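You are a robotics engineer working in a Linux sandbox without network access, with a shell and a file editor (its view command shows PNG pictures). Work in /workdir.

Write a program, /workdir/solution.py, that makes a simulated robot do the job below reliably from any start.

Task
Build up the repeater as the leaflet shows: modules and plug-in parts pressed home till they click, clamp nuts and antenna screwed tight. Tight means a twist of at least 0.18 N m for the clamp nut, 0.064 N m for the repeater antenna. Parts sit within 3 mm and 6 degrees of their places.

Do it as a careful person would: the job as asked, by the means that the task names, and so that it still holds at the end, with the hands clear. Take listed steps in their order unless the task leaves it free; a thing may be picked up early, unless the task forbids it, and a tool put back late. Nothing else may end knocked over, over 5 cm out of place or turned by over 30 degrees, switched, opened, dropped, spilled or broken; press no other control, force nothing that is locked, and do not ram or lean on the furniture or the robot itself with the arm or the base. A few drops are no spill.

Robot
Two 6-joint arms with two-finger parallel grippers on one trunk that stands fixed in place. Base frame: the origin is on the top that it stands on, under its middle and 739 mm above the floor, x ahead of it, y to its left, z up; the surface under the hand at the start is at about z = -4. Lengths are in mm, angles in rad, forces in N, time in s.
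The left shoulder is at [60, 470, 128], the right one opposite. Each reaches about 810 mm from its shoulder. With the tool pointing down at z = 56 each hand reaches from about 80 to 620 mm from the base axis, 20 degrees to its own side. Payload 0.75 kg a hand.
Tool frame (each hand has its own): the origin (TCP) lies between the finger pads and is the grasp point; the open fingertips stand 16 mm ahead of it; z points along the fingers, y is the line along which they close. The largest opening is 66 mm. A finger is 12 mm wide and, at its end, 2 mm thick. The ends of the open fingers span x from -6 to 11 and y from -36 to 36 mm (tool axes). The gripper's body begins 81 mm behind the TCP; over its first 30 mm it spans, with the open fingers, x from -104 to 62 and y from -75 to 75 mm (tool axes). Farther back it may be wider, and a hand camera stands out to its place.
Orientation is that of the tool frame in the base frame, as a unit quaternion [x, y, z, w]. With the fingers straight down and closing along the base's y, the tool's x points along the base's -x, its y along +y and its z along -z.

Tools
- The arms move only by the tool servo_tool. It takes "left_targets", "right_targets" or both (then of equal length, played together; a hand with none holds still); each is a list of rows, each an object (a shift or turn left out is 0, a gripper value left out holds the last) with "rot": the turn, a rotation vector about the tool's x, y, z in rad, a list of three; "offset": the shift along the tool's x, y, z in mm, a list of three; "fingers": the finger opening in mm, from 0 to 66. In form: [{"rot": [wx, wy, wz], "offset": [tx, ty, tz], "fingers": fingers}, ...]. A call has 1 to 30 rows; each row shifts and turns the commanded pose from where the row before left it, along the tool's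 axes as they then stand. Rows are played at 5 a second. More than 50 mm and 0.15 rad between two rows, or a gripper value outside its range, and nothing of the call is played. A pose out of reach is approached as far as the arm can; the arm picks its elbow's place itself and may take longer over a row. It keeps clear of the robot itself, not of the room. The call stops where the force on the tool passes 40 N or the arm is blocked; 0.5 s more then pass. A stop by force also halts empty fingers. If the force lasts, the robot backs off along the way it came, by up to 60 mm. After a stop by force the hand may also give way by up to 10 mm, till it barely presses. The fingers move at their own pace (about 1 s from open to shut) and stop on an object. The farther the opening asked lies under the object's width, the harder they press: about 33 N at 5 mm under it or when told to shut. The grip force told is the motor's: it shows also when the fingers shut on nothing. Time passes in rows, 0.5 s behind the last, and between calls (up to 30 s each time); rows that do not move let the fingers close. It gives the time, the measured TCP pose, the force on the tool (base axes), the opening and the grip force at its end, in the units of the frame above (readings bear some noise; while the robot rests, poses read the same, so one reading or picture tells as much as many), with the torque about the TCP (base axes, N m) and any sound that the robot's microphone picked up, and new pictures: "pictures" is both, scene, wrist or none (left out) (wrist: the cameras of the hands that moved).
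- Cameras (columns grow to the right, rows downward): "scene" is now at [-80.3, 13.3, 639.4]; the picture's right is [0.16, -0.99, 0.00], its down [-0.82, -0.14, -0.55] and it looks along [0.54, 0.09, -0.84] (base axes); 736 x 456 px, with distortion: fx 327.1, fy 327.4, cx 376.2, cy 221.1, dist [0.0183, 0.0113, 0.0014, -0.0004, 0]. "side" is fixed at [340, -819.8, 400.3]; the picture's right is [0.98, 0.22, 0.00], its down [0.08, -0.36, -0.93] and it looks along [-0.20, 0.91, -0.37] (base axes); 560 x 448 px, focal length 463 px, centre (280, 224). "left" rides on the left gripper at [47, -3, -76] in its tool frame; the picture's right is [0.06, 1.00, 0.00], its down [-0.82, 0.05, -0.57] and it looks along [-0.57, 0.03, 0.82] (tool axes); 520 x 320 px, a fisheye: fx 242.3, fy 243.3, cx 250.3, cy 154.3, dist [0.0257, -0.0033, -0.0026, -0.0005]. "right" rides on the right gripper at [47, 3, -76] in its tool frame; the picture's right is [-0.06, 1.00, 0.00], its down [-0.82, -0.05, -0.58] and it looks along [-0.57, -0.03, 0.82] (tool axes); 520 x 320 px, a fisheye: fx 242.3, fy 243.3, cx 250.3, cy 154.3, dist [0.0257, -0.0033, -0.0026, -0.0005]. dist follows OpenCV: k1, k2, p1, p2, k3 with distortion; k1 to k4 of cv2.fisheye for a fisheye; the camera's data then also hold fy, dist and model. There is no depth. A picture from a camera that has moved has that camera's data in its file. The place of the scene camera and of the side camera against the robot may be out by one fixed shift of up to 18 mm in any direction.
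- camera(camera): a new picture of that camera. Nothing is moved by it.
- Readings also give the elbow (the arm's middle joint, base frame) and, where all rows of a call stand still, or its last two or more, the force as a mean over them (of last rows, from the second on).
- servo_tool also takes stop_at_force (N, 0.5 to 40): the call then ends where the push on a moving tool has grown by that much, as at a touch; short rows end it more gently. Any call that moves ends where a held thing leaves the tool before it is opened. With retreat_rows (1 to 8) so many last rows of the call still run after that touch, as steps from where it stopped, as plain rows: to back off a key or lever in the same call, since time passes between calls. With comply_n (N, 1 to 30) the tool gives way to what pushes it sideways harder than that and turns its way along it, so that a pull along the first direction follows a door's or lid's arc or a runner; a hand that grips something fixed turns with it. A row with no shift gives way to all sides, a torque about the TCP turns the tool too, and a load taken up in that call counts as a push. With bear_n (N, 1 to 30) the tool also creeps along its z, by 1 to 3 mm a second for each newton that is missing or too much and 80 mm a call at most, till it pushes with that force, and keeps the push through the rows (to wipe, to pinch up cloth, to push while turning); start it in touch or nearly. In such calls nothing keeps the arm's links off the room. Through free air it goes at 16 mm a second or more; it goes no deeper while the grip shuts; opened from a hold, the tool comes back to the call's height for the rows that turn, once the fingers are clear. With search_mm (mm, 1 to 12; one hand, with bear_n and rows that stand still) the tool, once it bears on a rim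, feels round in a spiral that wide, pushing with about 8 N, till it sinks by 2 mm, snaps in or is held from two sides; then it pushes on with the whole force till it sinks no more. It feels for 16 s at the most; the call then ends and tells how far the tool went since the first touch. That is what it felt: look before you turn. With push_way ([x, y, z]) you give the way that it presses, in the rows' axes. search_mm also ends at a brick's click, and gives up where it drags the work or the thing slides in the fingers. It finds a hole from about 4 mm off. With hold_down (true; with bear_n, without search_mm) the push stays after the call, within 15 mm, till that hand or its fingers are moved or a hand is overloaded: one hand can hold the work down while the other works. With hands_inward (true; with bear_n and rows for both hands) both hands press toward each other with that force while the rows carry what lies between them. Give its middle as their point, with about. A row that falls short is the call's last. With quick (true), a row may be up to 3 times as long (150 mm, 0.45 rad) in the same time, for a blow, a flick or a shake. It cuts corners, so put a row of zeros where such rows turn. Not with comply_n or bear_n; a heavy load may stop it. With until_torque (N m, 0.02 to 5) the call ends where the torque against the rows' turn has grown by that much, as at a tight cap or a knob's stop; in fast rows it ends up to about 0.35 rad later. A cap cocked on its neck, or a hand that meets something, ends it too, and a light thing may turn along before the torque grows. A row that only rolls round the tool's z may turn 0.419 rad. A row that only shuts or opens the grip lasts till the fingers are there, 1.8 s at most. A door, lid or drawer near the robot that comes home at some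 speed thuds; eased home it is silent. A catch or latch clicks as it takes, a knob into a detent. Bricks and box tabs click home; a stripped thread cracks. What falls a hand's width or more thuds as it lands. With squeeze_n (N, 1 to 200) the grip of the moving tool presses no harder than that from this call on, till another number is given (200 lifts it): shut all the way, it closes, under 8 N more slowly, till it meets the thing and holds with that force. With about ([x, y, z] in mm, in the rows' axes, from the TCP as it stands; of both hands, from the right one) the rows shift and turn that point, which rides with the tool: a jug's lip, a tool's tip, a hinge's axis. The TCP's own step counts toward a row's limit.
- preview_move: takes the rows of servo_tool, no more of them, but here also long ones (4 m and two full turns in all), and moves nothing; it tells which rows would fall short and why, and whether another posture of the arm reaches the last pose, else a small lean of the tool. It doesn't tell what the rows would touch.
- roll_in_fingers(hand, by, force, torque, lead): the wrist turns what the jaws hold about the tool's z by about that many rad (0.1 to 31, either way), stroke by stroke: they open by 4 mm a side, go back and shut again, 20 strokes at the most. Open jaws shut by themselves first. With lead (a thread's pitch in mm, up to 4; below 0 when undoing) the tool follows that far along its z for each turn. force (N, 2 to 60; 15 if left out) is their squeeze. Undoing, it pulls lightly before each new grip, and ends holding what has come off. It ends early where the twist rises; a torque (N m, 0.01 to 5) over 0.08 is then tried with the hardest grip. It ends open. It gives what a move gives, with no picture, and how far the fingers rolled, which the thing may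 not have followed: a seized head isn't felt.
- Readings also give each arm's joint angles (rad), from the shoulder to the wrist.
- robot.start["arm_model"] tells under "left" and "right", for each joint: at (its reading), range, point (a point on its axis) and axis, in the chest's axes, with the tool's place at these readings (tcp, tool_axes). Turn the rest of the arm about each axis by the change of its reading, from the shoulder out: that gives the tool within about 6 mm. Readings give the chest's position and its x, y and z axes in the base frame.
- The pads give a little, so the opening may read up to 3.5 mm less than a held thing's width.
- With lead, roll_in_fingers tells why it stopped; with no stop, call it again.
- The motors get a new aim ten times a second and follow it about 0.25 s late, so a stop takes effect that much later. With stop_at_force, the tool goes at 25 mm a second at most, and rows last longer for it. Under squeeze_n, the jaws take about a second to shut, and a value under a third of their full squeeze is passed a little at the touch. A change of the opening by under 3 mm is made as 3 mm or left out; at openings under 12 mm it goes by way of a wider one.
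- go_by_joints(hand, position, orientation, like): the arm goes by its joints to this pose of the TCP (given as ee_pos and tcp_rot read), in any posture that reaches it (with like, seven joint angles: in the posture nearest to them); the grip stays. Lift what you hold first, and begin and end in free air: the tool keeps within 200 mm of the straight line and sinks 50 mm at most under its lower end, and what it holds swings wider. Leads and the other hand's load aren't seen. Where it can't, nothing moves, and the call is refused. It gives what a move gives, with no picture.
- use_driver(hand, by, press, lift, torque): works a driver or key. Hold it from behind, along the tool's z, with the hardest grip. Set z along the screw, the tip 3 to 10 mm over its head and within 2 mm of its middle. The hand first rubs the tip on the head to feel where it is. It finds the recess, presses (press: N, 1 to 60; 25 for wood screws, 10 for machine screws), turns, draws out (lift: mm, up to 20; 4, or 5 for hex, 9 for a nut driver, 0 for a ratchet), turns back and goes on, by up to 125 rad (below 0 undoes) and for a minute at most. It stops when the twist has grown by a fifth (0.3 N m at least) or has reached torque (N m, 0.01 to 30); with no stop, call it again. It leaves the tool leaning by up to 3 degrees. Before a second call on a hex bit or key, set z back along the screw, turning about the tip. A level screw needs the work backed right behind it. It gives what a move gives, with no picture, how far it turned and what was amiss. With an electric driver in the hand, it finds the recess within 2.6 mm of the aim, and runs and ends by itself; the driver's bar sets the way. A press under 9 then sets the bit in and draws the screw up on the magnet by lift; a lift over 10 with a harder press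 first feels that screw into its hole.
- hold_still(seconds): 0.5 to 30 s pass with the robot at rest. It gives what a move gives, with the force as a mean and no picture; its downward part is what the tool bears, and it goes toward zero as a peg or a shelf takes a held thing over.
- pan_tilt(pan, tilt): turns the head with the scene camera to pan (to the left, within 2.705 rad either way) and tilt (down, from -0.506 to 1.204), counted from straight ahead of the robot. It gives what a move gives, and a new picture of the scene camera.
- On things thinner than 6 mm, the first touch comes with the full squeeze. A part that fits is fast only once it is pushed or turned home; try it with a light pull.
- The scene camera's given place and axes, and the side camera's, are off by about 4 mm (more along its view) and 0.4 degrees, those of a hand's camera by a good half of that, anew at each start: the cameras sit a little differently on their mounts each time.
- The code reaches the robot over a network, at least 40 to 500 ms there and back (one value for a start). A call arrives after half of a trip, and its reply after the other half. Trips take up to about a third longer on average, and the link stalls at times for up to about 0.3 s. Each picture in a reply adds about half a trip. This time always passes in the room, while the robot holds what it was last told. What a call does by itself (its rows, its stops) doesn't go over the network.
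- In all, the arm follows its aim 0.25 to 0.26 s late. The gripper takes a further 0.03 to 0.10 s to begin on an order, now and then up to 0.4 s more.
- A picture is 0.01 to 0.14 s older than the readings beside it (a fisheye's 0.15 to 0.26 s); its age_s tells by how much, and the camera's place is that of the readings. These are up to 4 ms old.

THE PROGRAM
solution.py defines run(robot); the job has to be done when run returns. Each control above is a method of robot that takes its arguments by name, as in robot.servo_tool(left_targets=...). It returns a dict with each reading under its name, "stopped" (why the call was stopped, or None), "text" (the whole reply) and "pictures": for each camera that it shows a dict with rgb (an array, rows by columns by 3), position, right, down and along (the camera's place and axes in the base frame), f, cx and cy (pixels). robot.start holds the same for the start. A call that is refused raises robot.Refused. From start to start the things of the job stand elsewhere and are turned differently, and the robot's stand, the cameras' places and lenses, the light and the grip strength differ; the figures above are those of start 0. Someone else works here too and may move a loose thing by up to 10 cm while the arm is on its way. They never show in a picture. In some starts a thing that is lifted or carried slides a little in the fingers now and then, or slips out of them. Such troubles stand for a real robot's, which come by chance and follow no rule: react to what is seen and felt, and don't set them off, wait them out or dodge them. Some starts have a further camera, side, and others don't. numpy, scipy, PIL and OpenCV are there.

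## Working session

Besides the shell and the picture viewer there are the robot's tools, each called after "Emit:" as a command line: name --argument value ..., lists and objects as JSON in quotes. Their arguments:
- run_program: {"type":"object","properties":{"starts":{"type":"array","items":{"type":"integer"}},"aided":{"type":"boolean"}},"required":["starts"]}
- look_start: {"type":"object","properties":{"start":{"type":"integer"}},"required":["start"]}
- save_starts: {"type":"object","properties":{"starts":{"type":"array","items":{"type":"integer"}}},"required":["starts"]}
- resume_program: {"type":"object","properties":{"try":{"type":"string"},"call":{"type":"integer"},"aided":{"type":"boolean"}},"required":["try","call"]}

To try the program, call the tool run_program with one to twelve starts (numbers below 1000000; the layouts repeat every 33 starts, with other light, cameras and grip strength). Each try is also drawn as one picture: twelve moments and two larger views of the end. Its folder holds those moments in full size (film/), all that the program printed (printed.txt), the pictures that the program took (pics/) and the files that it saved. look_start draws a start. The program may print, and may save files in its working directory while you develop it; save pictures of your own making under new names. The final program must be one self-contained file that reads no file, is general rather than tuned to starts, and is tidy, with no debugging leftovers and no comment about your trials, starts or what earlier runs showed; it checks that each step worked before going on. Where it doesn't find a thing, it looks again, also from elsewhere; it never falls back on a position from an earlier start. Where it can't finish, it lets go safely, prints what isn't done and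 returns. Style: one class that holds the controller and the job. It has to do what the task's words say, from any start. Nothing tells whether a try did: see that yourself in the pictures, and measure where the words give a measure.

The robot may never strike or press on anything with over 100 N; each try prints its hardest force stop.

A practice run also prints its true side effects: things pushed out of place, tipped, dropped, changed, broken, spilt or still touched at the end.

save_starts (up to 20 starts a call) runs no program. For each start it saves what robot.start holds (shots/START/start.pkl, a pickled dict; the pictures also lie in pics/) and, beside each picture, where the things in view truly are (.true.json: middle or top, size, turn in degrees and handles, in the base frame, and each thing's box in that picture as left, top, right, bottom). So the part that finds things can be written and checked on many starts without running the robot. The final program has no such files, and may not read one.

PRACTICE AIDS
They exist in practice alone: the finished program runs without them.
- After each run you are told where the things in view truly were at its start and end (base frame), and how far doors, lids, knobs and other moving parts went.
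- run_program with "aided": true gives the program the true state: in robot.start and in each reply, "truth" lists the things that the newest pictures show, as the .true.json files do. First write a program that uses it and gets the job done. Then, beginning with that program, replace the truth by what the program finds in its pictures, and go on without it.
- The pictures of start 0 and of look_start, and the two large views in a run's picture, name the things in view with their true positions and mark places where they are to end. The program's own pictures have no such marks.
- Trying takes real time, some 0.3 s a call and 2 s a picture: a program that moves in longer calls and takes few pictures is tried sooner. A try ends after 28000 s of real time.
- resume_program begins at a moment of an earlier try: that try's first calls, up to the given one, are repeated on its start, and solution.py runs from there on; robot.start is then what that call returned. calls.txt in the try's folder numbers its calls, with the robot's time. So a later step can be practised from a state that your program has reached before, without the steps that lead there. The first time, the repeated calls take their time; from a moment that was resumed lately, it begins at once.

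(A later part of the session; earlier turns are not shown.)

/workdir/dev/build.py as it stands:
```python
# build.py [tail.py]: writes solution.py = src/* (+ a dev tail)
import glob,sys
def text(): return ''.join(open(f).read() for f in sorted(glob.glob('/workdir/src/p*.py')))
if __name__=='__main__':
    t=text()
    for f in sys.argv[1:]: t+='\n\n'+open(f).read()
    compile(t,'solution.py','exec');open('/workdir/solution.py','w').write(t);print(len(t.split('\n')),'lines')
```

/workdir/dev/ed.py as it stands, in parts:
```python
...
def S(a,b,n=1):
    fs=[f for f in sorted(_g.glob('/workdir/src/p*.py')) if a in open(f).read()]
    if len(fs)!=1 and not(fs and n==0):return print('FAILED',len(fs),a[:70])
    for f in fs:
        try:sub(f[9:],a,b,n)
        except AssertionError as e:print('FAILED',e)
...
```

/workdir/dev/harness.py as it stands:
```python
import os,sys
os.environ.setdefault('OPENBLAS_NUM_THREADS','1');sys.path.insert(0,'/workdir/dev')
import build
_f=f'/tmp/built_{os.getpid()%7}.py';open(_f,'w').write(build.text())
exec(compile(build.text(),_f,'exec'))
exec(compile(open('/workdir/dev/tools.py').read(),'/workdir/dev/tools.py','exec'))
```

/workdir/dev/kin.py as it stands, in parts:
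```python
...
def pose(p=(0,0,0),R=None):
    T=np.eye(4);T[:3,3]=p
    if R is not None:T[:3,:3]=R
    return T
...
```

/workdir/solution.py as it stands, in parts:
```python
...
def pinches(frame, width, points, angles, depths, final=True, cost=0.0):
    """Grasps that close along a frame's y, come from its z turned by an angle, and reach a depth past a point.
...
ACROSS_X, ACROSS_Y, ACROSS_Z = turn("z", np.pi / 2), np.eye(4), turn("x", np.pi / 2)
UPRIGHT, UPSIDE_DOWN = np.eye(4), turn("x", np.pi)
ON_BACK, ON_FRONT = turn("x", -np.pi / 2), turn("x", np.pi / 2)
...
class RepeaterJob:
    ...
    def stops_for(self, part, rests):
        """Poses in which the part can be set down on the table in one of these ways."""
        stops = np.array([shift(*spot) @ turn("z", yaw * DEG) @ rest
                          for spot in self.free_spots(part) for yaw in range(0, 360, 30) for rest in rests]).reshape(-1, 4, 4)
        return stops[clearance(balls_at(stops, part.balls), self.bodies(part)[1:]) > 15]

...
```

Emit:
run_program --starts '[462,463,464,465,466,467,468,469,470,471,480,483]'

```text
start 462: the program ran to its end; ended at 319 s after 117 calls; force stops 0; side effects: none; picture: runs/042_start462/film.png
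truly, at the start (base frame, mm): clamp bar middle [161.0, 145.0, 17.0], turned -85.0 degrees; power module middle [397.0, 431.0, 16.0], turned -105.0 degrees; receiver module middle [53.0, 224.0, 16.0], turned -87.0 degrees; control module middle [349.0, 658.0, 16.0], turned -66.0 degrees; transmitter module middle [250.0, 441.0, 16.0], turned 163.0 degrees; orange link plug middle [68.0, -215.0, 6.0], turned -21.0 degrees; white link plug middle [44.0, 114.0, 6.0], turned 87.0 degrees; black link plug middle [518.0, -196.0, 6.0], turned -178.0 degrees; purple channel crystal middle [196.0, -341.0, 5.0], turned 0.0 degrees; teal channel crystal middle [156.0, -282.0, 5.0], turned 41.0 degrees; pink channel crystal middle [445.0, -99.0, 5.0], turned 82.0 degrees; brown channel crystal middle [174.0, -83.0, 5.0], turned 15.0 degrees; blade fuse middle [404.0, 89.0, 4.0], turned 170.0 degrees; blade fuse middle [280.0, -305.0, 4.0], turned -114.0 degrees; plan key middle [222.0, -251.0, 31.0], turned -89.0 degrees; squelch knob middle [161.0, -22.0, 9.0], turned -41.0 degrees
truly, at the end (base frame, mm): clamp bar middle [161.0, 145.0, 17.0], turned -85.0 degrees; power module middle [397.0, 431.0, 16.0], turned -105.0 degrees; receiver module middle [53.0, 224.0, 16.0], turned -87.0 degrees; control module middle [349.0, 658.0, 16.0], turned -66.0 degrees; transmitter module middle [250.0, 441.0, 16.0], turned 163.0 degrees; orange link plug middle [68.0, -215.0, 6.0], turned -21.0 degrees; white link plug middle [44.0, 114.0, 6.0], turned 87.0 degrees; black link plug middle [518.0, -196.0, 6.0], turned -178.0 degrees; purple channel crystal middle [196.0, -341.0, 5.0], turned 0.0 degrees; teal channel crystal middle [156.0, -282.0, 5.0], turned 41.0 degrees;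 pink channel crystal middle [445.0, -99.0, 5.0], turned 82.0 degrees; brown channel crystal middle [174.0, -83.0, 5.0], turned 15.0 degrees; blade fuse middle [404.0, 89.0, 4.0], turned 170.0 degrees; blade fuse middle [280.0, -305.0, 4.0], turned -114.0 degrees; plan key middle [222.0, -251.0, 31.0], turned -89.0 degrees; squelch knob middle [161.0, -22.0, 9.0], turned -41.0 degrees
#117 seated True

start 463: the program ran to its end; ended at 320 s after 118 calls; force stops 0; side effects: none; picture: runs/042_start463/film.png
truly, at the start (base frame, mm): clamp bar middle [186.0, 216.0, 12.0], turned -72.0 degrees; power module middle [382.0, 532.0, 11.0], turned -4.0 degrees; receiver module middle [100.0, 240.0, 11.0], turned -174.0 degrees; control module middle [142.0, 660.0, 11.0], turned 168.0 degrees; transmitter module middle [209.0, 478.0, 11.0], turned -170.0 degrees; orange link plug middle [95.0, -58.0, 1.0], turned 165.0 degrees; white link plug middle [366.0, -244.0, 1.0], turned -155.0 degrees; black link plug middle [429.0, -244.0, 1.0], turned -148.0 degrees; purple channel crystal middle [199.0, 34.0, 0.0], turned 49.0 degrees; teal channel crystal middle [531.0, -47.0, 0.0], turned -37.0 degrees; pink channel crystal middle [449.0, 66.0, 0.0], turned 61.0 degrees; brown channel crystal middle [47.0, 93.0, 0.0], turned -49.0 degrees; blade fuse middle [478.0, -64.0, -1.0], turned 118.0 degrees; blade fuse middle [202.0, -55.0, -1.0], turned -26.0 degrees; plan key middle [284.0, -192.0, 26.0], turned -85.0 degrees; squelch knob middle [528.0, -105.0, 4.0], turned -96.0 degrees
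truly, at the end (base frame, mm): clamp bar middle [186.0, 216.0, 12.0], turned -72.0 degrees; power module middle [382.0, 532.0, 11.0], turned -4.0 degrees; receiver module middle [100.0, 240.0, 11.0], turned -174.0 degrees; control module middle [142.0, 660.0, 11.0], turned 168.0 degrees; transmitter module middle [209.0, 478.0, 11.0], turned -170.0 degrees; orange link plug middle [95.0, -58.0, 1.0], turned 165.0 degrees; white link plug middle [366.0, -244.0, 1.0], turned -155.0 degrees; black link plug middle [429.0, -244.0, 1.0], turned -148.0 degrees; purple channel crystal middle [199.0, 34.0, 0.0], turned 49.0 degrees; teal channel crystal middle [531.0, -47.0, 0.0], turned -37.0 degrees; pink channel crystal middle [449.0, 66.0, 0.0], turned 61.0 degrees; brown channel crystal middle [47.0, 93.0, 0.0], turned -49.0 degrees; blade fuse middle [478.0, -64.0, -1.0], turned 118.0 degrees; blade fuse middle [202.0, -55.0, -1.0], turned -26.0 degrees; plan key middle [283.0, -192.0, 26.0], turned -85.0 degrees; squelch knob middle [528.0, -105.0, 4.0], turned -96.0 degrees
#118 seated True

start 464: the program ran to its end; ended at 373 s after 122 calls; force stops 0; side effects: none; picture: runs/042_start464/film.png
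truly, at the start (base frame, mm): clamp bar middle [138.0, 65.0, 12.0], turned -69.0 degrees; power module middle [460.0, 347.0, 11.0], turned 83.0 degrees; receiver module middle [277.0, 296.0, 11.0], turned 93.0 degrees; control module middle [430.0, 463.0, 11.0], turned -112.0 degrees; transmitter module middle [90.0, 288.0, 11.0], turned -71.0 degrees; orange link plug middle [58.0, -295.0, 1.0], turned -95.0 degrees; white link plug middle [564.0, -263.0, 1.0], turned -170.0 degrees; black link plug middle [299.0, -399.0, 1.0], turned 11.0 degrees; purple channel crystal middle [392.0, -54.0, 1.0], turned -9.0 degrees; teal channel crystal middle [110.0, -98.0, 1.0], turned -150.0 degrees; pink channel crystal middle [471.0, -353.0, 1.0], turned 29.0 degrees; brown channel crystal middle [26.0, -169.0, 1.0], turned -37.0 degrees; blade fuse middle [112.0, -249.0, 0.0], turned -135.0 degrees; blade fuse middle [454.0, -263.0, 0.0], turned -178.0 degrees; plan key middle [222.0, -339.0, 26.0], turned -89.0 degrees; squelch knob middle [478.0, -198.0, 4.0], turned -59.0 degrees
truly, at the end (base frame, mm): clamp bar middle [138.0, 65.0, 12.0], turned -69.0 degrees; power module middle [460.0, 347.0, 11.0], turned 83.0 degrees; receiver module middle [277.0, 296.0, 11.0], turned 93.0 degrees; control module middle [430.0, 463.0, 11.0], turned -112.0 degrees; transmitter module middle [90.0, 288.0, 11.0], turned -71.0 degrees; orange link plug middle [58.0, -295.0, 1.0], turned -95.0 degrees; white link plug middle [564.0, -263.0, 1.0], turned -170.0 degrees; black link plug middle [299.0, -399.0, 1.0], turned 11.0 degrees; purple channel crystal middle [392.0, -54.0, 1.0], turned -9.0 degrees; teal channel crystal middle [110.0, -98.0, 1.0], turned -150.0 degrees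; pink channel crystal middle [471.0, -353.0, 1.0], turned 29.0 degrees; brown channel crystal middle [26.0, -169.0, 1.0], turned -37.0 degrees; blade fuse middle [112.0, -249.0, 0.0], turned -135.0 degrees; blade fuse middle [454.0, -263.0, 0.0], turned -178.0 degrees; plan key middle [221.0, -338.0, 26.0], turned -89.0 degrees; squelch knob middle [478.0, -198.0, 4.0], turned -59.0 degrees
#122 seated True

start 465: the program ran to its end; ended at 318 s after 119 calls; force stops 0; side effects: none; picture: runs/042_start465/film.png
truly, at the start (base frame, mm): clamp bar middle [198.0, 48.0, 16.0], turned -99.0 degrees; power module middle [450.0, 425.0, 15.0], turned 76.0 degrees; receiver module middle [242.0, 276.0, 15.0], turned -147.0 degrees; control module middle [264.0, 432.0, 15.0], turned -109.0 degrees; transmitter module middle [425.0, 286.0, 15.0], turned -59.0 degrees; orange link plug middle [321.0, -224.0, 22.0], turned -87.0 degrees; white link plug middle [185.0, -259.0, 5.0], turned 29.0 degrees; black link plug middle [192.0, -139.0, 5.0], turned -176.0 degrees; purple channel crystal middle [631.0, -196.0, 5.0], turned -91.0 degrees; teal channel crystal middle [251.0, -247.0, 5.0], turned 151.0 degrees; pink channel crystal middle [283.0, -388.0, 5.0], turned 138.0 degrees; brown channel crystal middle [550.0, -189.0, 5.0], turned 159.0 degrees; blade fuse middle [252.0, -317.0, 4.0], turned 91.0 degrees; blade fuse middle [500.0, -52.0, 4.0], turned 175.0 degrees; plan key middle [328.0, -343.0, 30.0], turned -87.0 degrees; squelch knob middle [463.0, -384.0, 8.0], turned -60.0 degrees
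truly, at the end (base frame, mm): clamp bar middle [198.0, 48.0, 16.0], turned -99.0 degrees; power module middle [450.0, 425.0, 15.0], turned 76.0 degrees; receiver module middle [242.0, 276.0, 15.0], turned -147.0 degrees; control module middle [264.0, 432.0, 15.0], turned -109.0 degrees; transmitter module middle [425.0, 286.0, 15.0], turned -59.0 degrees; orange link plug middle [321.0, -224.0, 22.0], turned -87.0 degrees; white link plug middle [185.0, -259.0, 5.0], turned 29.0 degrees; black link plug middle [192.0, -139.0, 5.0], turned -176.0 degrees; purple channel crystal middle [631.0, -196.0, 5.0], turned -91.0 degrees; teal channel crystal middle [251.0, -247.0, 5.0], turned 151.0 degrees; pink channel crystal middle [283.0, -388.0, 5.0], turned 138.0 degrees; brown channel crystal middle [550.0, -189.0, 5.0], turned 159.0 degrees; blade fuse middle [252.0, -317.0, 4.0], turned 91.0 degrees; blade fuse middle [500.0, -52.0, 4.0], turned 175.0 degrees; plan key middle [327.0, -343.0, 30.0], turned -87.0 degrees; squelch knob middle [463.0, -384.0, 8.0], turned -60.0 degrees
#119 seated True

start 466: the program ran to its end; ended at 330 s after 114 calls; force stops 0; side effects: none; picture: runs/042_start466/film.png
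truly, at the start (base frame, mm): clamp bar middle [225.0, 92.0, 8.0], turned -92.0 degrees; power module middle [269.0, 552.0, 7.0], turned 141.0 degrees; receiver module middle [93.0, 270.0, 7.0], turned 145.0 degrees; control module middle [420.0, 265.0, 7.0], turned 95.0 degrees; transmitter module middle [437.0, 389.0, 7.0], turned -152.0 degrees; orange link plug middle [574.0, -272.0, -3.0], turned -179.0 degrees; white link plug middle [169.0, -47.0, -3.0], turned 93.0 degrees; black link plug middle [328.0, -90.0, -3.0], turned 163.0 degrees; purple channel crystal middle [489.0, -19.0, -3.0], turned 43.0 degrees; teal channel crystal middle [569.0, -191.0, -3.0], turned -88.0 degrees; pink channel crystal middle [194.0, -126.0, -3.0], turned 107.0 degrees; brown channel crystal middle [190.0, -276.0, -3.0], turned -47.0 degrees; blade fuse middle [141.0, 85.0, -4.0], turned -114.0 degrees; blade fuse middle [167.0, -188.0, -4.0], turned -31.0 degrees; plan key middle [331.0, -323.0, 22.0], turned -86.0 degrees; squelch knob middle [570.0, -339.0, 0.0], turned 73.0 degrees
truly, at the end (base frame, mm): clamp bar middle [225.0, 92.0, 8.0], turned -92.0 degrees; power module middle [269.0, 552.0, 7.0], turned 141.0 degrees; receiver module middle [93.0, 270.0, 7.0], turned 145.0 degrees; control module middle [420.0, 265.0, 7.0], turned 95.0 degrees; transmitter module middle [437.0, 389.0, 7.0], turned -152.0 degrees; orange link plug middle [574.0, -272.0, -3.0], turned -179.0 degrees; white link plug middle [169.0, -47.0, -3.0], turned 93.0 degrees; black link plug middle [328.0, -90.0, -3.0], turned 163.0 degrees; purple channel crystal middle [489.0, -19.0, -3.0], turned 43.0 degrees; teal channel crystal middle [569.0, -191.0, -3.0], turned -88.0 degrees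; pink channel crystal middle [194.0, -126.0, -3.0], turned 107.0 degrees; brown channel crystal middle [190.0, -276.0, -3.0], turned -47.0 degrees; blade fuse middle [141.0, 85.0, -4.0], turned -114.0 degrees; blade fuse middle [167.0, -188.0, -4.0], turned -31.0 degrees; plan key middle [331.0, -323.0, 22.0], turned -86.0 degrees; squelch knob middle [570.0, -339.0, 0.0], turned 73.0 degrees
#114 seated True

start 467: the program ran to its end; ended at 291 s after 112 calls; force stops 0; side effects: none; picture: runs/042_start467/film.png
truly, at the start (base frame, mm): clamp bar middle [214.0, 54.0, 8.0], turned -77.0 degrees; power module middle [375.0, 366.0, 21.0], turned -100.0 degrees; receiver module middle [170.0, 283.0, 7.0], turned 8.0 degrees; control module middle [395.0, 510.0, 7.0], turned 68.0 degrees; transmitter module middle [326.0, 252.0, 7.0], turned -10.0 degrees; orange link plug middle [600.0, -335.0, -3.0], turned 26.0 degrees; white link plug middle [216.0, -162.0, -3.0], turned -76.0 degrees; black link plug middle [140.0, -4.0, -3.0], turned 39.0 degrees; purple channel crystal middle [159.0, -212.0, -3.0], turned 110.0 degrees; teal channel crystal middle [523.0, -183.0, -3.0], turned -109.0 degrees; pink channel crystal middle [127.0, -332.0, -3.0], turned -27.0 degrees; brown channel crystal middle [295.0, -422.0, -3.0], turned 114.0 degrees; blade fuse middle [432.0, -114.0, -4.0], turned 68.0 degrees; blade fuse middle [471.0, -21.0, -4.0], turned -81.0 degrees; plan key middle [301.0, -349.0, 22.0], turned -87.0 degrees; squelch knob middle [515.0, -285.0, 0.0], turned -50.0 degrees
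truly, at the end (base frame, mm): clamp bar middle [214.0, 54.0, 8.0], turned -77.0 degrees; power module middle [375.0, 366.0, 21.0], turned -100.0 degrees; receiver module middle [170.0, 283.0, 7.0], turned 8.0 degrees; control module middle [395.0, 510.0, 7.0], turned 68.0 degrees; transmitter module middle [326.0, 252.0, 7.0], turned -10.0 degrees; orange link plug middle [600.0, -335.0, -3.0], turned 26.0 degrees; white link plug middle [216.0, -162.0, -3.0], turned -76.0 degrees; black link plug middle [140.0, -4.0, -3.0], turned 39.0 degrees; purple channel crystal middle [159.0, -212.0, -3.0], turned 110.0 degrees; teal channel crystal middle [523.0, -183.0, -3.0], turned -109.0 degrees; pink channel crystal middle [127.0, -332.0, -3.0], turned -27.0 degrees; brown channel crystal middle [295.0, -422.0, -3.0], turned 114.0 degrees; blade fuse middle [432.0, -114.0, -4.0], turned 68.0 degrees; blade fuse middle [471.0, -21.0, -4.0], turned -81.0 degrees; plan key middle [300.0, -349.0, 22.0], turned -87.0 degrees; squelch knob middle [515.0, -285.0, 0.0], turned -50.0 degrees
#112 seated True

start 468: the program ran to its end; ended at 351 s after 122 calls; force stops 0; side effects: none; picture: runs/042_start468/film.png
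truly, at the start (base frame, mm): clamp bar middle [180.0, 45.0, 10.0], turned -88.0 degrees; power module middle [181.0, 276.0, 9.0], turned -49.0 degrees; receiver module middle [394.0, 243.0, 23.0], turned -94.0 degrees; control module middle [248.0, 498.0, 9.0], turned 165.0 degrees; transmitter module middle [479.0, 353.0, 9.0], turned -58.0 degrees; orange link plug middle [95.0, -320.0, -1.0], turned -132.0 degrees; white link plug middle [506.0, -228.0, -1.0], turned 113.0 degrees; black link plug middle [343.0, -114.0, -1.0], turned 175.0 degrees; purple channel crystal middle [128.0, -149.0, -1.0], turned -174.0 degrees; teal channel crystal middle [150.0, -307.0, -1.0], turned -67.0 degrees; pink channel crystal middle [441.0, -53.0, -1.0], turned 86.0 degrees; brown channel crystal middle [52.0, -94.0, -1.0], turned 172.0 degrees; blade fuse middle [442.0, -270.0, -2.0], turned -73.0 degrees; blade fuse middle [91.0, -228.0, -2.0], turned -90.0 degrees; plan key middle [231.0, -341.0, 24.0], turned -93.0 degrees; squelch knob middle [224.0, -181.0, 20.0], turned 56.0 degrees
truly, at the end (base frame, mm): clamp bar middle [180.0, 45.0, 10.0], turned -88.0 degrees; power module middle [181.0, 276.0, 9.0], turned -49.0 degrees; receiver module middle [394.0, 243.0, 23.0], turned -94.0 degrees; control module middle [248.0, 498.0, 9.0], turned 165.0 degrees; transmitter module middle [479.0, 353.0, 9.0], turned -58.0 degrees; orange link plug middle [95.0, -320.0, -1.0], turned -132.0 degrees; white link plug middle [506.0, -228.0, -1.0], turned 113.0 degrees; black link plug middle [343.0, -114.0, -1.0], turned 175.0 degrees; purple channel crystal middle [128.0, -149.0, -1.0], turned -174.0 degrees; teal channel crystal middle [150.0, -307.0, -1.0], turned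 -67.0 degrees; pink channel crystal middle [441.0, -53.0, -1.0], turned 86.0 degrees; brown channel crystal middle [52.0, -94.0, -1.0], turned 172.0 degrees; blade fuse middle [442.0, -270.0, -2.0], turned -73.0 degrees; blade fuse middle [91.0, -228.0, -2.0], turned -90.0 degrees; plan key middle [230.0, -341.0, 24.0], turned -93.0 degrees; squelch knob middle [224.0, -181.0, 20.0], turned 56.0 degrees
#122 seated True

start 469: the program ran to its end; ended at 319 s after 116 calls; force stops 0; side effects: none; picture: runs/042_start469/film.png
truly, at the start (base frame, mm): clamp bar middle [231.0, 76.0, 15.0], turned -89.0 degrees; power module middle [399.0, 345.0, 14.0], turned 88.0 degrees; receiver module middle [481.0, 118.0, 14.0], turned -176.0 degrees; control module middle [229.0, 511.0, 14.0], turned -136.0 degrees; transmitter module middle [221.0, 355.0, 14.0], turned 116.0 degrees; orange link plug middle [601.0, -219.0, 4.0], turned 177.0 degrees; white link plug middle [234.0, -399.0, 4.0], turned 5.0 degrees; black link plug middle [143.0, 31.0, 4.0], turned 122.0 degrees; purple channel crystal middle [131.0, -34.0, 3.0], turned 73.0 degrees; teal channel crystal middle [168.0, 169.0, 3.0], turned 50.0 degrees; pink channel crystal middle [407.0, -381.0, 3.0], turned 87.0 degrees; brown channel crystal middle [193.0, -66.0, 3.0], turned -170.0 degrees; blade fuse middle [217.0, -121.0, 2.0], turned -159.0 degrees; blade fuse middle [159.0, -188.0, 2.0], turned -136.0 degrees; plan key middle [307.0, -327.0, 29.0], turned -87.0 degrees; squelch knob middle [211.0, -334.0, 7.0], turned 119.0 degrees
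truly, at the end (base frame, mm): clamp bar middle [231.0, 76.0, 15.0], turned -89.0 degrees; power module middle [399.0, 345.0, 14.0], turned 88.0 degrees; receiver module middle [481.0, 118.0, 14.0], turned -176.0 degrees; control module middle [229.0, 511.0, 14.0], turned -136.0 degrees; transmitter module middle [221.0, 355.0, 14.0], turned 116.0 degrees; orange link plug middle [601.0, -219.0, 4.0], turned 177.0 degrees; white link plug middle [234.0, -399.0, 4.0], turned 5.0 degrees; black link plug middle [143.0, 31.0, 4.0], turned 122.0 degrees; purple channel crystal middle [131.0, -34.0, 3.0], turned 73.0 degrees; teal channel crystal middle [168.0, 169.0, 3.0], turned 50.0 degrees; pink channel crystal middle [407.0, -381.0, 3.0], turned 87.0 degrees; brown channel crystal middle [193.0, -66.0, 3.0], turned -170.0 degrees; blade fuse middle [217.0, -121.0, 2.0], turned -159.0 degrees; blade fuse middle [159.0, -188.0, 2.0], turned -136.0 degrees; plan key middle [307.0, -327.0, 29.0], turned -87.0 degrees; squelch knob middle [211.0, -334.0, 7.0], turned 119.0 degrees
#116 seated True

start 470: the program ran to its end; ended at 368 s after 125 calls; force stops 0; side effects: none; picture: runs/042_start470/film.png
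truly, at the start (base frame, mm): clamp bar middle [220.0, 192.0, 10.0], turned -89.0 degrees; power module middle [405.0, 482.0, 23.0], turned -81.0 degrees; receiver module middle [76.0, 301.0, 9.0], turned 79.0 degrees; control module middle [277.0, 615.0, 9.0], turned -53.0 degrees; transmitter module middle [389.0, 355.0, 9.0], turned 99.0 degrees; orange link plug middle [572.0, -132.0, -1.0], turned 126.0 degrees; white link plug middle [448.0, -324.0, -1.0], turned 179.0 degrees; black link plug middle [109.0, -135.0, -1.0], turned -135.0 degrees; purple channel crystal middle [188.0, -240.0, -1.0], turned 149.0 degrees; teal channel crystal middle [98.0, 50.0, -1.0], turned 1.0 degrees; pink channel crystal middle [212.0, -78.0, -1.0], turned -114.0 degrees; brown channel crystal middle [136.0, -292.0, -1.0], turned -43.0 degrees; blade fuse middle [176.0, 24.0, -2.0], turned 6.0 degrees; blade fuse middle [450.0, 11.0, -2.0], turned 129.0 degrees; plan key middle [295.0, -271.0, 24.0], turned -86.0 degrees; squelch knob middle [238.0, -33.0, 2.0], turned -174.0 degrees
truly, at the end (base frame, mm): clamp bar middle [220.0, 192.0, 10.0], turned -89.0 degrees; power module middle [405.0, 482.0, 23.0], turned -81.0 degrees; receiver module middle [76.0, 301.0, 9.0], turned 79.0 degrees; control module middle [277.0, 615.0, 9.0], turned -53.0 degrees; transmitter module middle [389.0, 355.0, 9.0], turned 99.0 degrees; orange link plug middle [572.0, -132.0, -1.0], turned 126.0 degrees; white link plug middle [448.0, -324.0, -1.0], turned 179.0 degrees; black link plug middle [109.0, -135.0, -1.0], turned -135.0 degrees; purple channel crystal middle [188.0, -240.0, -1.0], turned 149.0 degrees; teal channel crystal middle [98.0, 50.0, -1.0], turned 1.0 degrees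; pink channel crystal middle [212.0, -78.0, -1.0], turned -114.0 degrees; brown channel crystal middle [136.0, -292.0, -1.0], turned -43.0 degrees; blade fuse middle [176.0, 24.0, -2.0], turned 6.0 degrees; blade fuse middle [450.0, 11.0, -2.0], turned 129.0 degrees; plan key middle [295.0, -271.0, 24.0], turned -86.0 degrees; squelch knob middle [238.0, -33.0, 2.0], turned -174.0 degrees
#125 seated True

start 471: the program ran to its end; ended at 297 s after 115 calls; force stops 0; side effects: none; picture: runs/042_start471/film.png
truly, at the start (base frame, mm): clamp bar middle [239.0, 106.0, 13.0], turned -94.0 degrees; power module middle [251.0, 333.0, 12.0], turned 61.0 degrees; receiver module middle [437.0, 247.0, 26.0], turned -98.0 degrees; control module middle [272.0, 496.0, 12.0], turned 28.0 degrees; transmitter module middle [474.0, 384.0, 12.0], turned 51.0 degrees; orange link plug middle [109.0, -328.0, 2.0], turned 127.0 degrees; white link plug middle [126.0, -117.0, 2.0], turned -65.0 degrees; black link plug middle [202.0, -104.0, 2.0], turned 68.0 degrees; purple channel crystal middle [213.0, -285.0, 1.0], turned 68.0 degrees; teal channel crystal middle [255.0, -409.0, 1.0], turned -47.0 degrees; pink channel crystal middle [539.0, -450.0, 1.0], turned -39.0 degrees; brown channel crystal middle [657.0, -238.0, 1.0], turned 51.0 degrees; blade fuse middle [573.0, -390.0, 0.0], turned -155.0 degrees; blade fuse middle [44.0, -97.0, 0.0], turned 174.0 degrees; plan key middle [281.0, -346.0, 27.0], turned -93.0 degrees; squelch knob middle [213.0, -236.0, 5.0], turned 55.0 degrees
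truly, at the end (base frame, mm): clamp bar middle [239.0, 106.0, 13.0], turned -94.0 degrees; power module middle [251.0, 333.0, 12.0], turned 61.0 degrees; receiver module middle [437.0, 247.0, 26.0], turned -98.0 degrees; control module middle [272.0, 496.0, 12.0], turned 28.0 degrees; transmitter module middle [474.0, 384.0, 12.0], turned 51.0 degrees; orange link plug middle [109.0, -328.0, 2.0], turned 127.0 degrees; white link plug middle [126.0, -117.0, 2.0], turned -65.0 degrees; black link plug middle [202.0, -104.0, 2.0], turned 68.0 degrees; purple channel crystal middle [213.0, -285.0, 1.0], turned 68.0 degrees; teal channel crystal middle [255.0, -409.0, 1.0], turned -47.0 degrees; pink channel crystal middle [539.0, -450.0, 1.0], turned -39.0 degrees; brown channel crystal middle [657.0, -238.0, 1.0], turned 51.0 degrees; blade fuse middle [573.0, -390.0, 0.0], turned -155.0 degrees; blade fuse middle [44.0, -97.0, 0.0], turned 174.0 degrees; plan key middle [281.0, -346.0, 27.0], turned -93.0 degrees; squelch knob middle [213.0, -236.0, 5.0], turned 55.0 degrees
#115 seated True

start 480: the program ran to its end; ended at 353 s after 126 calls; force stops 0; side effects: none; picture: runs/042_start480/film.png
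truly, at the start (base frame, mm): clamp bar middle [164.0, 91.0, 15.0], turned -72.0 degrees; power module middle [290.0, 498.0, 14.0], turned 35.0 degrees; receiver module middle [391.0, 308.0, 14.0], turned -78.0 degrees; control module middle [483.0, 438.0, 14.0], turned -161.0 degrees; transmitter module middle [195.0, 298.0, 14.0], turned -96.0 degrees; orange link plug middle [471.0, -50.0, 4.0], turned -63.0 degrees; white link plug middle [129.0, -154.0, 4.0], turned 135.0 degrees; black link plug middle [582.0, -272.0, 4.0], turned -53.0 degrees; purple channel crystal middle [73.0, -227.0, 4.0], turned 174.0 degrees; teal channel crystal middle [508.0, -247.0, 4.0], turned 27.0 degrees; pink channel crystal middle [97.0, -275.0, 4.0], turned -109.0 degrees; brown channel crystal middle [459.0, -363.0, 4.0], turned -104.0 degrees; blade fuse middle [538.0, -336.0, 3.0], turned 36.0 degrees; blade fuse middle [198.0, -257.0, 3.0], turned -117.0 degrees; plan key middle [272.0, -301.0, 29.0], turned -90.0 degrees; squelch knob middle [391.0, -275.0, 25.0], turned 32.0 degrees
truly, at the end (base frame, mm): clamp bar middle [164.0, 91.0, 15.0], turned -72.0 degrees; power module middle [290.0, 498.0, 14.0], turned 35.0 degrees; receiver module middle [391.0, 308.0, 14.0], turned -78.0 degrees; control module middle [483.0, 438.0, 14.0], turned -161.0 degrees; transmitter module middle [195.0, 298.0, 14.0], turned -96.0 degrees; orange link plug middle [471.0, -50.0, 4.0], turned -63.0 degrees; white link plug middle [129.0, -154.0, 4.0], turned 135.0 degrees; black link plug middle [582.0, -272.0, 4.0], turned -53.0 degrees; purple channel crystal middle [73.0, -227.0, 4.0], turned 174.0 degrees; teal channel crystal middle [508.0, -247.0, 4.0], turned 27.0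 degrees; pink channel crystal middle [97.0, -275.0, 4.0], turned -109.0 degrees; brown channel crystal middle [459.0, -363.0, 4.0], turned -104.0 degrees; blade fuse middle [538.0, -336.0, 3.0], turned 36.0 degrees; blade fuse middle [198.0, -257.0, 3.0], turned -117.0 degrees; plan key middle [272.0, -301.0, 29.0], turned -90.0 degrees; squelch knob middle [391.0, -275.0, 25.0], turned 32.0 degrees
#126 seated True

start 483: the program ran to its end; ended at 296 s after 114 calls; force stops 0; side effects: none; picture: runs/042_start483/film.png
truly, at the start (base frame, mm): clamp bar middle [244.0, -12.0, 13.0], turned -87.0 degrees; power module middle [445.0, 236.0, 12.0], turned 0.0 degrees; receiver module middle [293.0, 319.0, 12.0], turned -54.0 degrees; control module middle [238.0, 485.0, 12.0], turned -162.0 degrees; transmitter module middle [237.0, 191.0, 12.0], turned -97.0 degrees; orange link plug middle [102.0, -181.0, 2.0], turned 174.0 degrees; white link plug middle [149.0, -322.0, 2.0], turned -21.0 degrees; black link plug middle [165.0, 50.0, 2.0], turned -16.0 degrees; purple channel crystal middle [157.0, -129.0, 1.0], turned -162.0 degrees; teal channel crystal middle [531.0, -302.0, 1.0], turned -180.0 degrees; pink channel crystal middle [550.0, -348.0, 1.0], turned 116.0 degrees; brown channel crystal middle [476.0, -74.0, 1.0], turned -75.0 degrees; blade fuse middle [460.0, 69.0, 0.0], turned 144.0 degrees; blade fuse middle [281.0, -478.0, 0.0], turned -9.0 degrees; plan key middle [307.0, -389.0, 27.0], turned -86.0 degrees; squelch knob middle [214.0, -164.0, 5.0], turned 77.0 degrees
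truly, at the end (base frame, mm): clamp bar middle [244.0, -12.0, 13.0], turned -87.0 degrees; power module middle [445.0, 236.0, 12.0], turned 0.0 degrees; receiver module middle [293.0, 319.0, 12.0], turned -54.0 degrees; control module middle [238.0, 485.0, 12.0], turned -162.0 degrees; transmitter module middle [237.0, 191.0, 12.0], turned -97.0 degrees; orange link plug middle [102.0, -181.0, 2.0], turned 174.0 degrees; white link plug middle [149.0, -322.0, 2.0], turned -21.0 degrees; black link plug middle [165.0, 50.0, 2.0], turned -16.0 degrees; purple channel crystal middle [157.0, -129.0, 1.0], turned -162.0 degrees; teal channel crystal middle [531.0, -302.0, 1.0], turned -180.0 degrees; pink channel crystal middle [550.0, -348.0, 1.0], turned 116.0 degrees; brown channel crystal middle [476.0, -74.0, 1.0], turned -75.0 degrees; blade fuse middle [460.0, 69.0, 0.0], turned 144.0 degrees; blade fuse middle [281.0, -478.0, 0.0], turned -9.0 degrees; plan key middle [307.0, -389.0, 27.0], turned -86.0 degrees; squelch knob middle [214.0, -164.0, 5.0], turned 77.0 degrees
#114 seated True
```

```bash
cd /workdir; for r in runs/042_*; do echo "== $r"; sed -n '/BEGIN drop/,$p' $r/dbg.txt | grep -E "inspect|PLAN|miss|MISHAP|check_seat|approach|SLID" | sed 's/  */ /g;s/\[ /[/g;s/ \]/]/g' | cut -c1-110 | awk '{$2="";print}'; done 2>&1 | head -75
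```

```text
== runs/042_start462
#22  inspect antenna right 0.80 False [389. 91. 48.] [-0. 0.1 1.] [0.91]
#24  inspect antenna right 0.75 True [390. 89. 47.] [0. -0. 1.] [0.92, 0.78]
#24  PLAN antenna right w12 c0.1 g0.0 -15>-15 seat
#26  approach 0.76/42 [272.7 139.7 -44.4 0.4 -0.1 -34.6]
#31  SLID 0.81/58 [-0.5 -1.7 2.2 1.1 -0.3 0.]
#37  inspect antenna right 0.97 False [436. -216. 8.] [0. -1. 0.] [0.97]
#38  inspect antenna right 0.98 True [436. -215. 8.] [0. -1. -0.] [0.97, 0.97]
#38  PLAN antenna right w12 c5.6 g0.0 31>-60 [260. -240. 42.]
#39  approach 0.94/29 [353.9 -187.9 -43.4 51.4 -92.7 -91.7]
#49  PLAN antenna right w12 c0.7 g0.6 -15>-15 seat
#50  approach 0.88/52 [143.2 -192.7 -49.5 -0.5 -0.1 -0.6]
#60  SLID 0.89/59 [-0.2 -0.5 1.1 2.6 -1.3 -0.]
#60  miss [0.2 0.2 5.7 2.1 -0.6 0.3] [0.8 7.3 13.7] IN aim [0. 0.] lag [-0.1 -1.8 3.5]
#64  check_seat 0.92/51 [0. -0.1 7.2 1.8 -0.4 0.3]
#114  check_seat 0.63/42 [0.2 0.1 2.2 0. 0. 172.3]
== runs/042_start463
#22  inspect antenna right 0.81 False [388. 91. 47.] [-0. 0.1 1.] [0.92]
#24  inspect antenna right 0.77 True [389. 89. 47.] [-0. -0. 1.] [0.89, 0.84]
#24  PLAN antenna right w12 c0.3 g0.0 -15>-15 seat
#25  approach 0.71/40 [273.1 139.6 -46.2 0.4 -0. -154.5]
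#37  inspect antenna right 0.96 False [384. -258. 8.] [-0. -1. 0.] [0.96]
#38  inspect antenna right 0.95 True [383. -258. 8.] [0. -1. -0.] [0.95, 0.94]
#38  PLAN antenna right w12 c5.7 g0.0 -46>45 [120. -220. 42.]
#39  approach 0.63/49 [242.3 -240.6 -41.9 34.1 108.4 106.4]
#43  SLID 0.82/49 [-0.3 1.6 3.7 -0.7 0.5 -0.]
#50  PLAN antenna left w12 c0.7 g0.6 -15>-15 seat
#54  approach 0.83/52 [1. -170. -49.6 -0.6 -0.2 -33.9]
#63  SLID 0.84/58 [-0.3 2.1 3. -2.9 -0.1 -0.]
#63  miss [-0.5 0.9 6. -2.1 0.1 0.1] [4.3 -2.4 14.2] IN aim [0. 0.] lag [-0.6 1.9 3.4]
#67  check_seat 0.90/51 [-0.3 1.4 8.6 -2. 0.1 0.6]
#115  check_seat 0.58/38 [-3.7 0.6 2.2 6.1 0.4 177.6]
== runs/042_start464
#22  inspect antenna right 0.81 False [388. 91. 48.] [0. 0.1 1.] [0.92]
#24  inspect antenna right 0.76 True [389. 89. 47.] [-0. -0. 1.] [0.91, 0.83]
#24  PLAN antenna right w12 c0.1 g0.0 -15>-15 seat
#26  approach 0.79/40 [270.8 137.9 -45.9 -0.3 -0.4 -79.1]
#40  inspect antenna left 0.95 False [-76. -253. 7.] [-0. -1. 0.] [0.95]
#41  inspect antenna left 0.93 True [-75. -249. 7.] [-0. -1. -0.] [0.93, 0.91]
#41  PLAN antenna left w12 c6.3 g0.0 31>-60 [-360. -0. 42.]
#43  approach 0.93/30 [-214.2 -236.6 -44.1 29.6 111.8 109.6]
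#47  SLID 0.83/34 [-0.2 3.1 -2.5 0.1 0.2 -0.]
#54  PLAN antenna left w12 c0.7 g0.6 -15>-15 seat
#55  approach 0.88/52 [-480.4 51. -49.9 -0.5 0.4 -120.4]
#65  miss [0.8 0.1 3.6 -0.6 -1.3 -0.] [-4.1 7.9 -3.7] IN aim [0. 0.] lag [-0.9 0.4 2.4]
#69  check_seat 0.86/53 [0.2 -0.2 5.4 -0.7 -0.8 0.3]
#119  check_seat 0.76/43 [-2.4 2.8 1.7 -0. 0.7 -52.6]
== runs/042_start465
#21  inspect antenna right 0.80 False [388. 91. 47.] [-0. 0.1 1.] [0.91]
#23  inspect antenna right 0.78 True [390. 89. 47.] [-0. -0. 1.] [0.93, 0.89]
#23  PLAN antenna right w12 c0.1 g0.0 -15>-15 seat
#24  approach 0.74/40 [272.3 139.6 -46.6 0.1 -0.2 -142.]
#39  inspect antenna left 0.95 False [-15. -255. 7.] [-0. -1. 0.] [0.95]
#40  inspect antenna left 0.88 True [-14. -254. 7.] [0. -1. -0.] [0.93, 0.82]
#40  PLAN antenna right w12 c5.9 g0.0 31>-60 [-20. -260. 42.]
#44  approach 0.94/30 [-155.1 -240.1 -44.6 -88. 26.1 -25.7]
#55  PLAN antenna right w12 c0.7 g0.6 -15>-15 seat
#56  approach 0.86/52 [-138.3 -210.7 -50.6 -0.1 0.2 -48.5]
#65  miss [-0.3 -0.2 4.5 -0.9 0.5 -0.] [7.6 8. 14.] IN aim [0. 0.] lag [0.4 0.8 3.3]
#69  check_seat 0.93/51 [-0.4 0.6 7.6 -1.6 0.4 -0.4]
#116  check_seat 0.77/40 [-0.5 0.2 3. -1.2 -1.3 -65.8]
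== runs/042_start466
#21  inspect antenna right 0.79 False [389. 90. 48.] [0. 0.1 1.] [0.9]
#23  inspect antenna right 0.74 True [393. 89. 49.] [-0. 0. 1.] [0.9, 0.77]
#23  PLAN antenna right w12 c0.1 g0.0 -15>-15 seat
#24  approach 0.80/42 [270.7 137.9 -43.5 0.3 0. 97.2]
#35  inspect antenna right 0.97 False [435. -185. 8.] [-0. -1. -0.] [0.97]
#36  inspect antenna right 0.98 True [435. -185. 7.] [0. -1. -0.] [0.97, 0.97]
#36  PLAN antenna right w12 c5.9 g0.0 31>-60 [440. -180. 42.]
#37  approach 0.96/32 [358.5 -140.3 -42.4 66.3 -75.1 -74.1]
#48  PLAN antenna right w12 c0.7 g0.6 -15>-15 seat
#49  approach 0.91/52 [324. -129.2 -49. -0.7 -0.9 114.8]
#59  miss [0.2 0.3 4.7 0.6 -1.1 0.1] [2.1 5.6 11.8] IN aim [0. 0.] lag [-1.5 -1. 3.5]
#63  check_seat 0.79/51 [-0.4 -0.1 6.7 0.8 -1.3 0.1]
#111  check_seat 0.77/41 [-0.3 0.5 2.3 -1.1 -1.3 -66.5]
```

```bash
cd /workdir; for r in runs/042_*; do sed -n '/BEGIN drop/,$p' $r/dbg.txt | grep -E "inspect" | head -2 | awk '{printf "%s ", $0}' | sed 's/  */ /g;s/\[ /[/g' | cut -c1-170; echo; done; grep -h "found antenna" runs/042_*/dbg.txt | cut -c1-90; grep -c MISHAP runs/042_*/dbg.txt | tr '\n' ' '; cat dev/bR.py; cat dev/bench.py
```

```text
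#22 105 inspect antenna right 0.80 False [389. 91. 48.] [-0. 0.1 1. ] [0.91] #24 114 inspect antenna right 0.75 True [390. 89. 47.] [0. -0. 1.] [0.92, 0.78] 

#22 102 inspect antenna right 0.81 False [388. 91. 47.] [-0. 0.1 1. ] [0.92] #24 113 inspect antenna right 0.77 True [389. 89. 47.] [-0. -0. 1.] [0.89, 0.84] 

#22 110 inspect antenna right 0.81 False [388. 91. 48.] [0. 0.1 1. ] [0.92] #24 120 inspect antenna right 0.76 True [389. 89. 47.] [-0. -0. 1.] [0.91, 0.83] 

#21 98 inspect antenna right 0.80 False [388. 91. 47.] [-0. 0.1 1. ] [0.91] #23 108 inspect antenna right 0.78 True [390. 89. 47.] [-0. -0. 1.] [0.93, 0.89] 

#21 117 inspect antenna right 0.79 False [389. 90. 48.] [0. 0.1 1. ] [0.9] #23 128 inspect antenna right 0.74 True [393. 89. 49.] [-0. 0. 1.] [0.9, 0.77] 

#21 98 inspect antenna right 0.79 False [388. 92. 47.] [-0. 0.1 1. ] [0.9] #23 108 inspect antenna right 0.74 True [390. 89. 47.] [-0. -0. 1.] [0.86, 0.81] 

#21 114 inspect antenna right 0.79 False [391. 88. 47.] [-0. -0. 1.] [0.9] #23 123 inspect antenna right 0.80 True [391. 89. 47.] [-0. -0. 1.] [0.91, 0.9] 

#20 106 inspect antenna right 0.81 False [388. 90. 48.] [-0. 0.1 1. ] [0.92] #22 115 inspect antenna right 0.77 True [389. 89. 47.] [-0. -0. 1.] [0.94, 0.85] 

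#22 114 inspect antenna right 0.78 False [388. 91. 48.] [-0. 0.1 1. ] [0.89] #24 125 inspect antenna right 0.72 True [388. 90. 48.] [0. -0. 1.] [0.8, 0.82] 

#22 103 inspect antenna right 0.80 False [387. 90. 47.] [-0. 0.1 1. ] [0.91] #24 113 inspect antenna right 0.72 True [387. 89. 48.] [-0. -0. 1.] [0.77, 0.85] 

#23 108 inspect antenna right 0.78 False [391. 87. 47.] [-0. -0. 1.] [0.92] #25 117 inspect antenna right 0.80 True [390. 89. 46.] [-0. 0. 1.] [0.92, 0.94] 

#22 101 inspect antenna right 0.80 False [389. 90. 48.] [-0. 0.1 1. ] [0.92] #24 111 inspect antenna right 0.77 True [392. 89. 48.] [0. 0. 1.] [0.9, 0.83] 

#20 76  found antenna [384.  93.  60.] .82*
#20 78  found antenna [391.  84.  60.] .64*
#20 87  found antenna [384.  93.  60.] .54 .68*
#19 74  found antenna [383.  93.  60.] .82*
#19 77  found antenna [391.  83.  60.] .67*
#19 76  found antenna [383.  93.  60.] .80*
#19 75  found antenna [390.  92.  48.] .63*
#18 70  found antenna [383.  93.  60.] .33 .81*
#20 85  found antenna [389.  98.  60.] .81*
#20 80  found antenna [391.  83.  60.] .81*
#21 84  found antenna [391.  83.  60.] .65*
#20 77  found antenna [383.  93.  60.] .58 .75*
runs/042_start462/dbg.txt:0 runs/042_start463/dbg.txt:0 runs/042_start464/dbg.txt:0 runs/042_start465/dbg.txt:0 runs/042_start466/dbg.txt:0 runs/042_start467/dbg.txt:0 runs/042_start468/dbg.txt:0 runs/042_start469/dbg.txt:0 runs/042_start470/dbg.txt:0 runs/042_start471/dbg.txt:0 runs/042_start480/dbg.txt:0 runs/042_start483/dbg.txt:0 # rank of the true cell among blobs / rings
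from bench import *
def rings(view,tops,radius):
    score,centres=0,pixels_of(view,tops)
    for spoke in turn("z",np.arange(0,360,30)*DEG)[:,:3,0]:
        pixels=pixels_of(view,tops+radius*spoke)
        slope=lookup(edge_field(view,"any"),pixels)*(unit(pixels-centres)@[1,-1j])
        score+=np.maximum(abs(slope.real)-abs(slope.imag),0)/12
    return score
def sets():
    for f in sorted(glob.glob('/workdir/ds/0*.pkl')):yield f[-7:-4],pickle.load(open(f,'rb'))
    for k,d in enumerate(pickle.load(open('/workdir/dev/s346.pkl','rb'))[0][:6]):yield '346',dict(d,true={'squelch knob':shift(391,128,0)})
if __name__=='__main__':
  O=[]
  for tag,d in list(sets())[int(sys.argv[1])::2]:
    j=job_of(d);j.pads=d['pads'];views=[fat(v) for v in d['views']]
    x,y=np.meshgrid(np.arange(-600,720,GRID),np.arange(-420,360,GRID));p=named(j,'knob')
    for q in j.parts[4:]:
        if q.kind!='bar':q.pose=None
    ground=on_top(place(j.bench(),np.dstack([x,y,0*x])),j.supports(p));drapes=[drape(v,ground+8*EZ,j.bodies()[1:]) for v in views]
    for nm in('knob','nut'):
        p=named(j,nm);image=sum(paint_map(drapes,ground,t) for t in p.tints);R=[];t=time.time()
        for v,(_,w) in zip(views,drapes):
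            r=0*w;r[w>0]=np.max([rings(v,ground[w>0]+at(a,b,p.top),p.size[0]/2) for a in(0,) for b in(0,)],0);R.append(r)
        W=np.array([w for _,w in drapes]);R=np.array(R)
        O.append(dict(tag=tag,nm=nm,image=image,ring=(R*W).sum(0)/(W.sum(0)+.2),ring2=np.sqrt((cv2.dilate(R.transpose(1,2,0),np.uint8([[0,1,0],[1,1,1],[0,1,0]])).transpose(2,0,1)*R*W).sum(0)/(W.sum(0)+.2)),t=time.time()-t,true=[(place(T,p.middle),T[2,2]) for n,T in d['true'].items() if nm in n]))
  pickle.dump(O,open(f'/tmp/bR{sys.argv[1]}.pkl','wb'))
from harness import *
import re,glob
def job_of(d):
    j=RepeaterJob(Record(start=None));j.state=np.r_[d['state'],0,0,0][:34]
    for p,(T,s) in zip(j.parts,d['parts']):p.pose,p.seated=T,s
    return j
def truths(run):
    f=f'/tmp/tr_{run}.pkl'
    if not os.path.exists(f):pickle.dump([r.get('truth') for _,_,r in readlog(run) if 'refused' not in r],open(f,'wb'))
    return pickle.load(open(f,'rb'))
def true_at(TR,n,name,back=1):
    w=name.split();out={}
    for T in TR[max(n+1-back,0):n+1]:
        for t in T or []:
            if w[-1] in t['name'] and (w[0] in t['name'] or w[-1]=='fuse'):out[tuple(t['centre'])]=t
    return list(out.values())
def runs(pat):return sorted(os.path.basename(f) for p in pat.split(',') for f in glob.glob(f'/workdir/runs/{p}*'))
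def job_at(run,n=None):
    ns=sorted(int(os.path.basename(f)[:-4]) for f in glob.glob(f'/workdir/runs/{run}/snap/*'));n=ns[-1] if n is None else max(k for k in ns if k<=n)
    j=RepeaterJob(Record(start=[r for _,_,r in readlog(run) if 'refused' not in r][n]));restore(j,f'{run}/snap/{n}.pkl');return j
def named(j,name):return [p for p in j.parts if name in p.name][0]
_J=[]
def quick_job(d):
    if not _J:_J.append(RepeaterJob(Record(start=None)))
    j=_J[0];j.state=np.r_[d['state'],0,0,0][:34];j.held=None
    for p,(T,s) in zip(j.parts,d['parts']):p.pose,p.seated=T,s
    return j
```

```bash
cd /workdir/dev; cat > e9.py <<'EOF'
from ed import *
S('''grasps, [ON_BACK, UPRIGHT], 24)
    part.stands = [shift''','''grasps, [ON_BACK], 24)
    part.stands = [shift''')
S('''    grasps = [pinches(ACROSS_X, 12, [(0, 0, 60), (0, 0, 45)], [angle], [3], final=abs(angle) < 40) for angle in range(-75, 76, 15)]
''','''    grasps = [pinches(ACROSS_X, 12, [(0, 0, 60), (0, 0, 45)], [angle], [3], final=abs(angle) < 40)
              for angle in range(-75, 76, 15)]
''')
S('''            stops = self.stops_for(part, part.rests + [way for way in part.stands if abs(way[2, 0] * part.pose[2, 0]) > 0.9])
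''','''            stands = [way for way in part.stands if abs(way[2, 0] * part.pose[2, 0]) > 0.9]
            stops = self.stops_for(part, part.rests + ([UPRIGHT] if part.kind == "antenna" else stands))
''')
EOF
python e9.py; cd ..; python dev/build.py && python dev/lint.py | grep -v "unused local"; cp solution.py final_043.py; diff final_039.py final_043.py
```

```text
2247 lines
unused top run
longest line 132
422c422
<         result |= (enter < leave) & ((leave if inside else enter) > 0) & (enter < 1)
---
>         result |= (enter < leave) & ((leave if inside else enter) > 0) & (leave < 1)
819c819,820
<     grasps = [pinches(ACROSS_X, 12, [(0, 0, 60), (0, 0, 45)], range(-75, 76, 15), [3])]
---
>     grasps = [pinches(ACROSS_X, 12, [(0, 0, 60), (0, 0, 45)], [angle], [3], final=abs(angle) < 40)
>               for angle in range(-75, 76, 15)]
1024a1026,1030
> def is_over(part, shape, pose):
>     """Whether the part's middle is known to lie over a model at a pose."""
>     return part.pose is not None and np.isfinite(on_top(place(part.pose, part.middle[None]), [(shape, pose)])).all()
> 
> 
1421c1427
<                 elif part.pose is not None and np.isfinite(on_top(place(part.pose, part.middle[None]), [(TRAY, tray)])).all():
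---
>                 elif is_over(part, TRAY, tray):
1730c1736,1737
<             stops = self.stops_for(part, part.rests + [way for way in part.stands if abs(way[2, 0] * part.pose[2, 0]) > 0.9])
---
>             stands = [way for way in part.stands if abs(way[2, 0] * part.pose[2, 0]) > 0.9]
>             stops = self.stops_for(part, part.rests + ([UPRIGHT] if part.kind == "antenna" else stands))
1927c1934
<         seat = self.find_seat(part, hand)
---
>         hanging, seat = self.grip, self.find_seat(part, hand)
1935c1942,1943
<             entered = off < 4 and -3 < miss[2] - part.proud < max(5.5 - 1.5 * off, 2.7)
---
>             # Its foot is hard to see against the chassis, so it has to be low enough by the grip seen in the air too.
>             entered = off < 4 and -3 < max(miss[2], (tool @ hanging)[2, 3]) - part.proud < max(5.5 - 1.5 * off, 2.7)
1997a2006,2008
>             if part.kind == "antenna":
>                 self.relax(hand, pictures="wrist")
>                 self.check_grip(hand)
2163a2175,2184
>     def clear_chassis(self, part):
>         """Looks closely at other loose parts that seem to lie on the chassis, and sets them aside if they do."""
>         for other in self.parts:
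>             if other is part or other.seated or not is_over(other, CHASSIS, self.chassis()):
>                 continue
>             if not self.inspect(other, []):
>                 other.pose = None
>             elif is_over(other, CHASSIS, self.chassis()):
>                 self.set_aside(other)
> 
2180a2202
>             self.clear_chassis(part)
```

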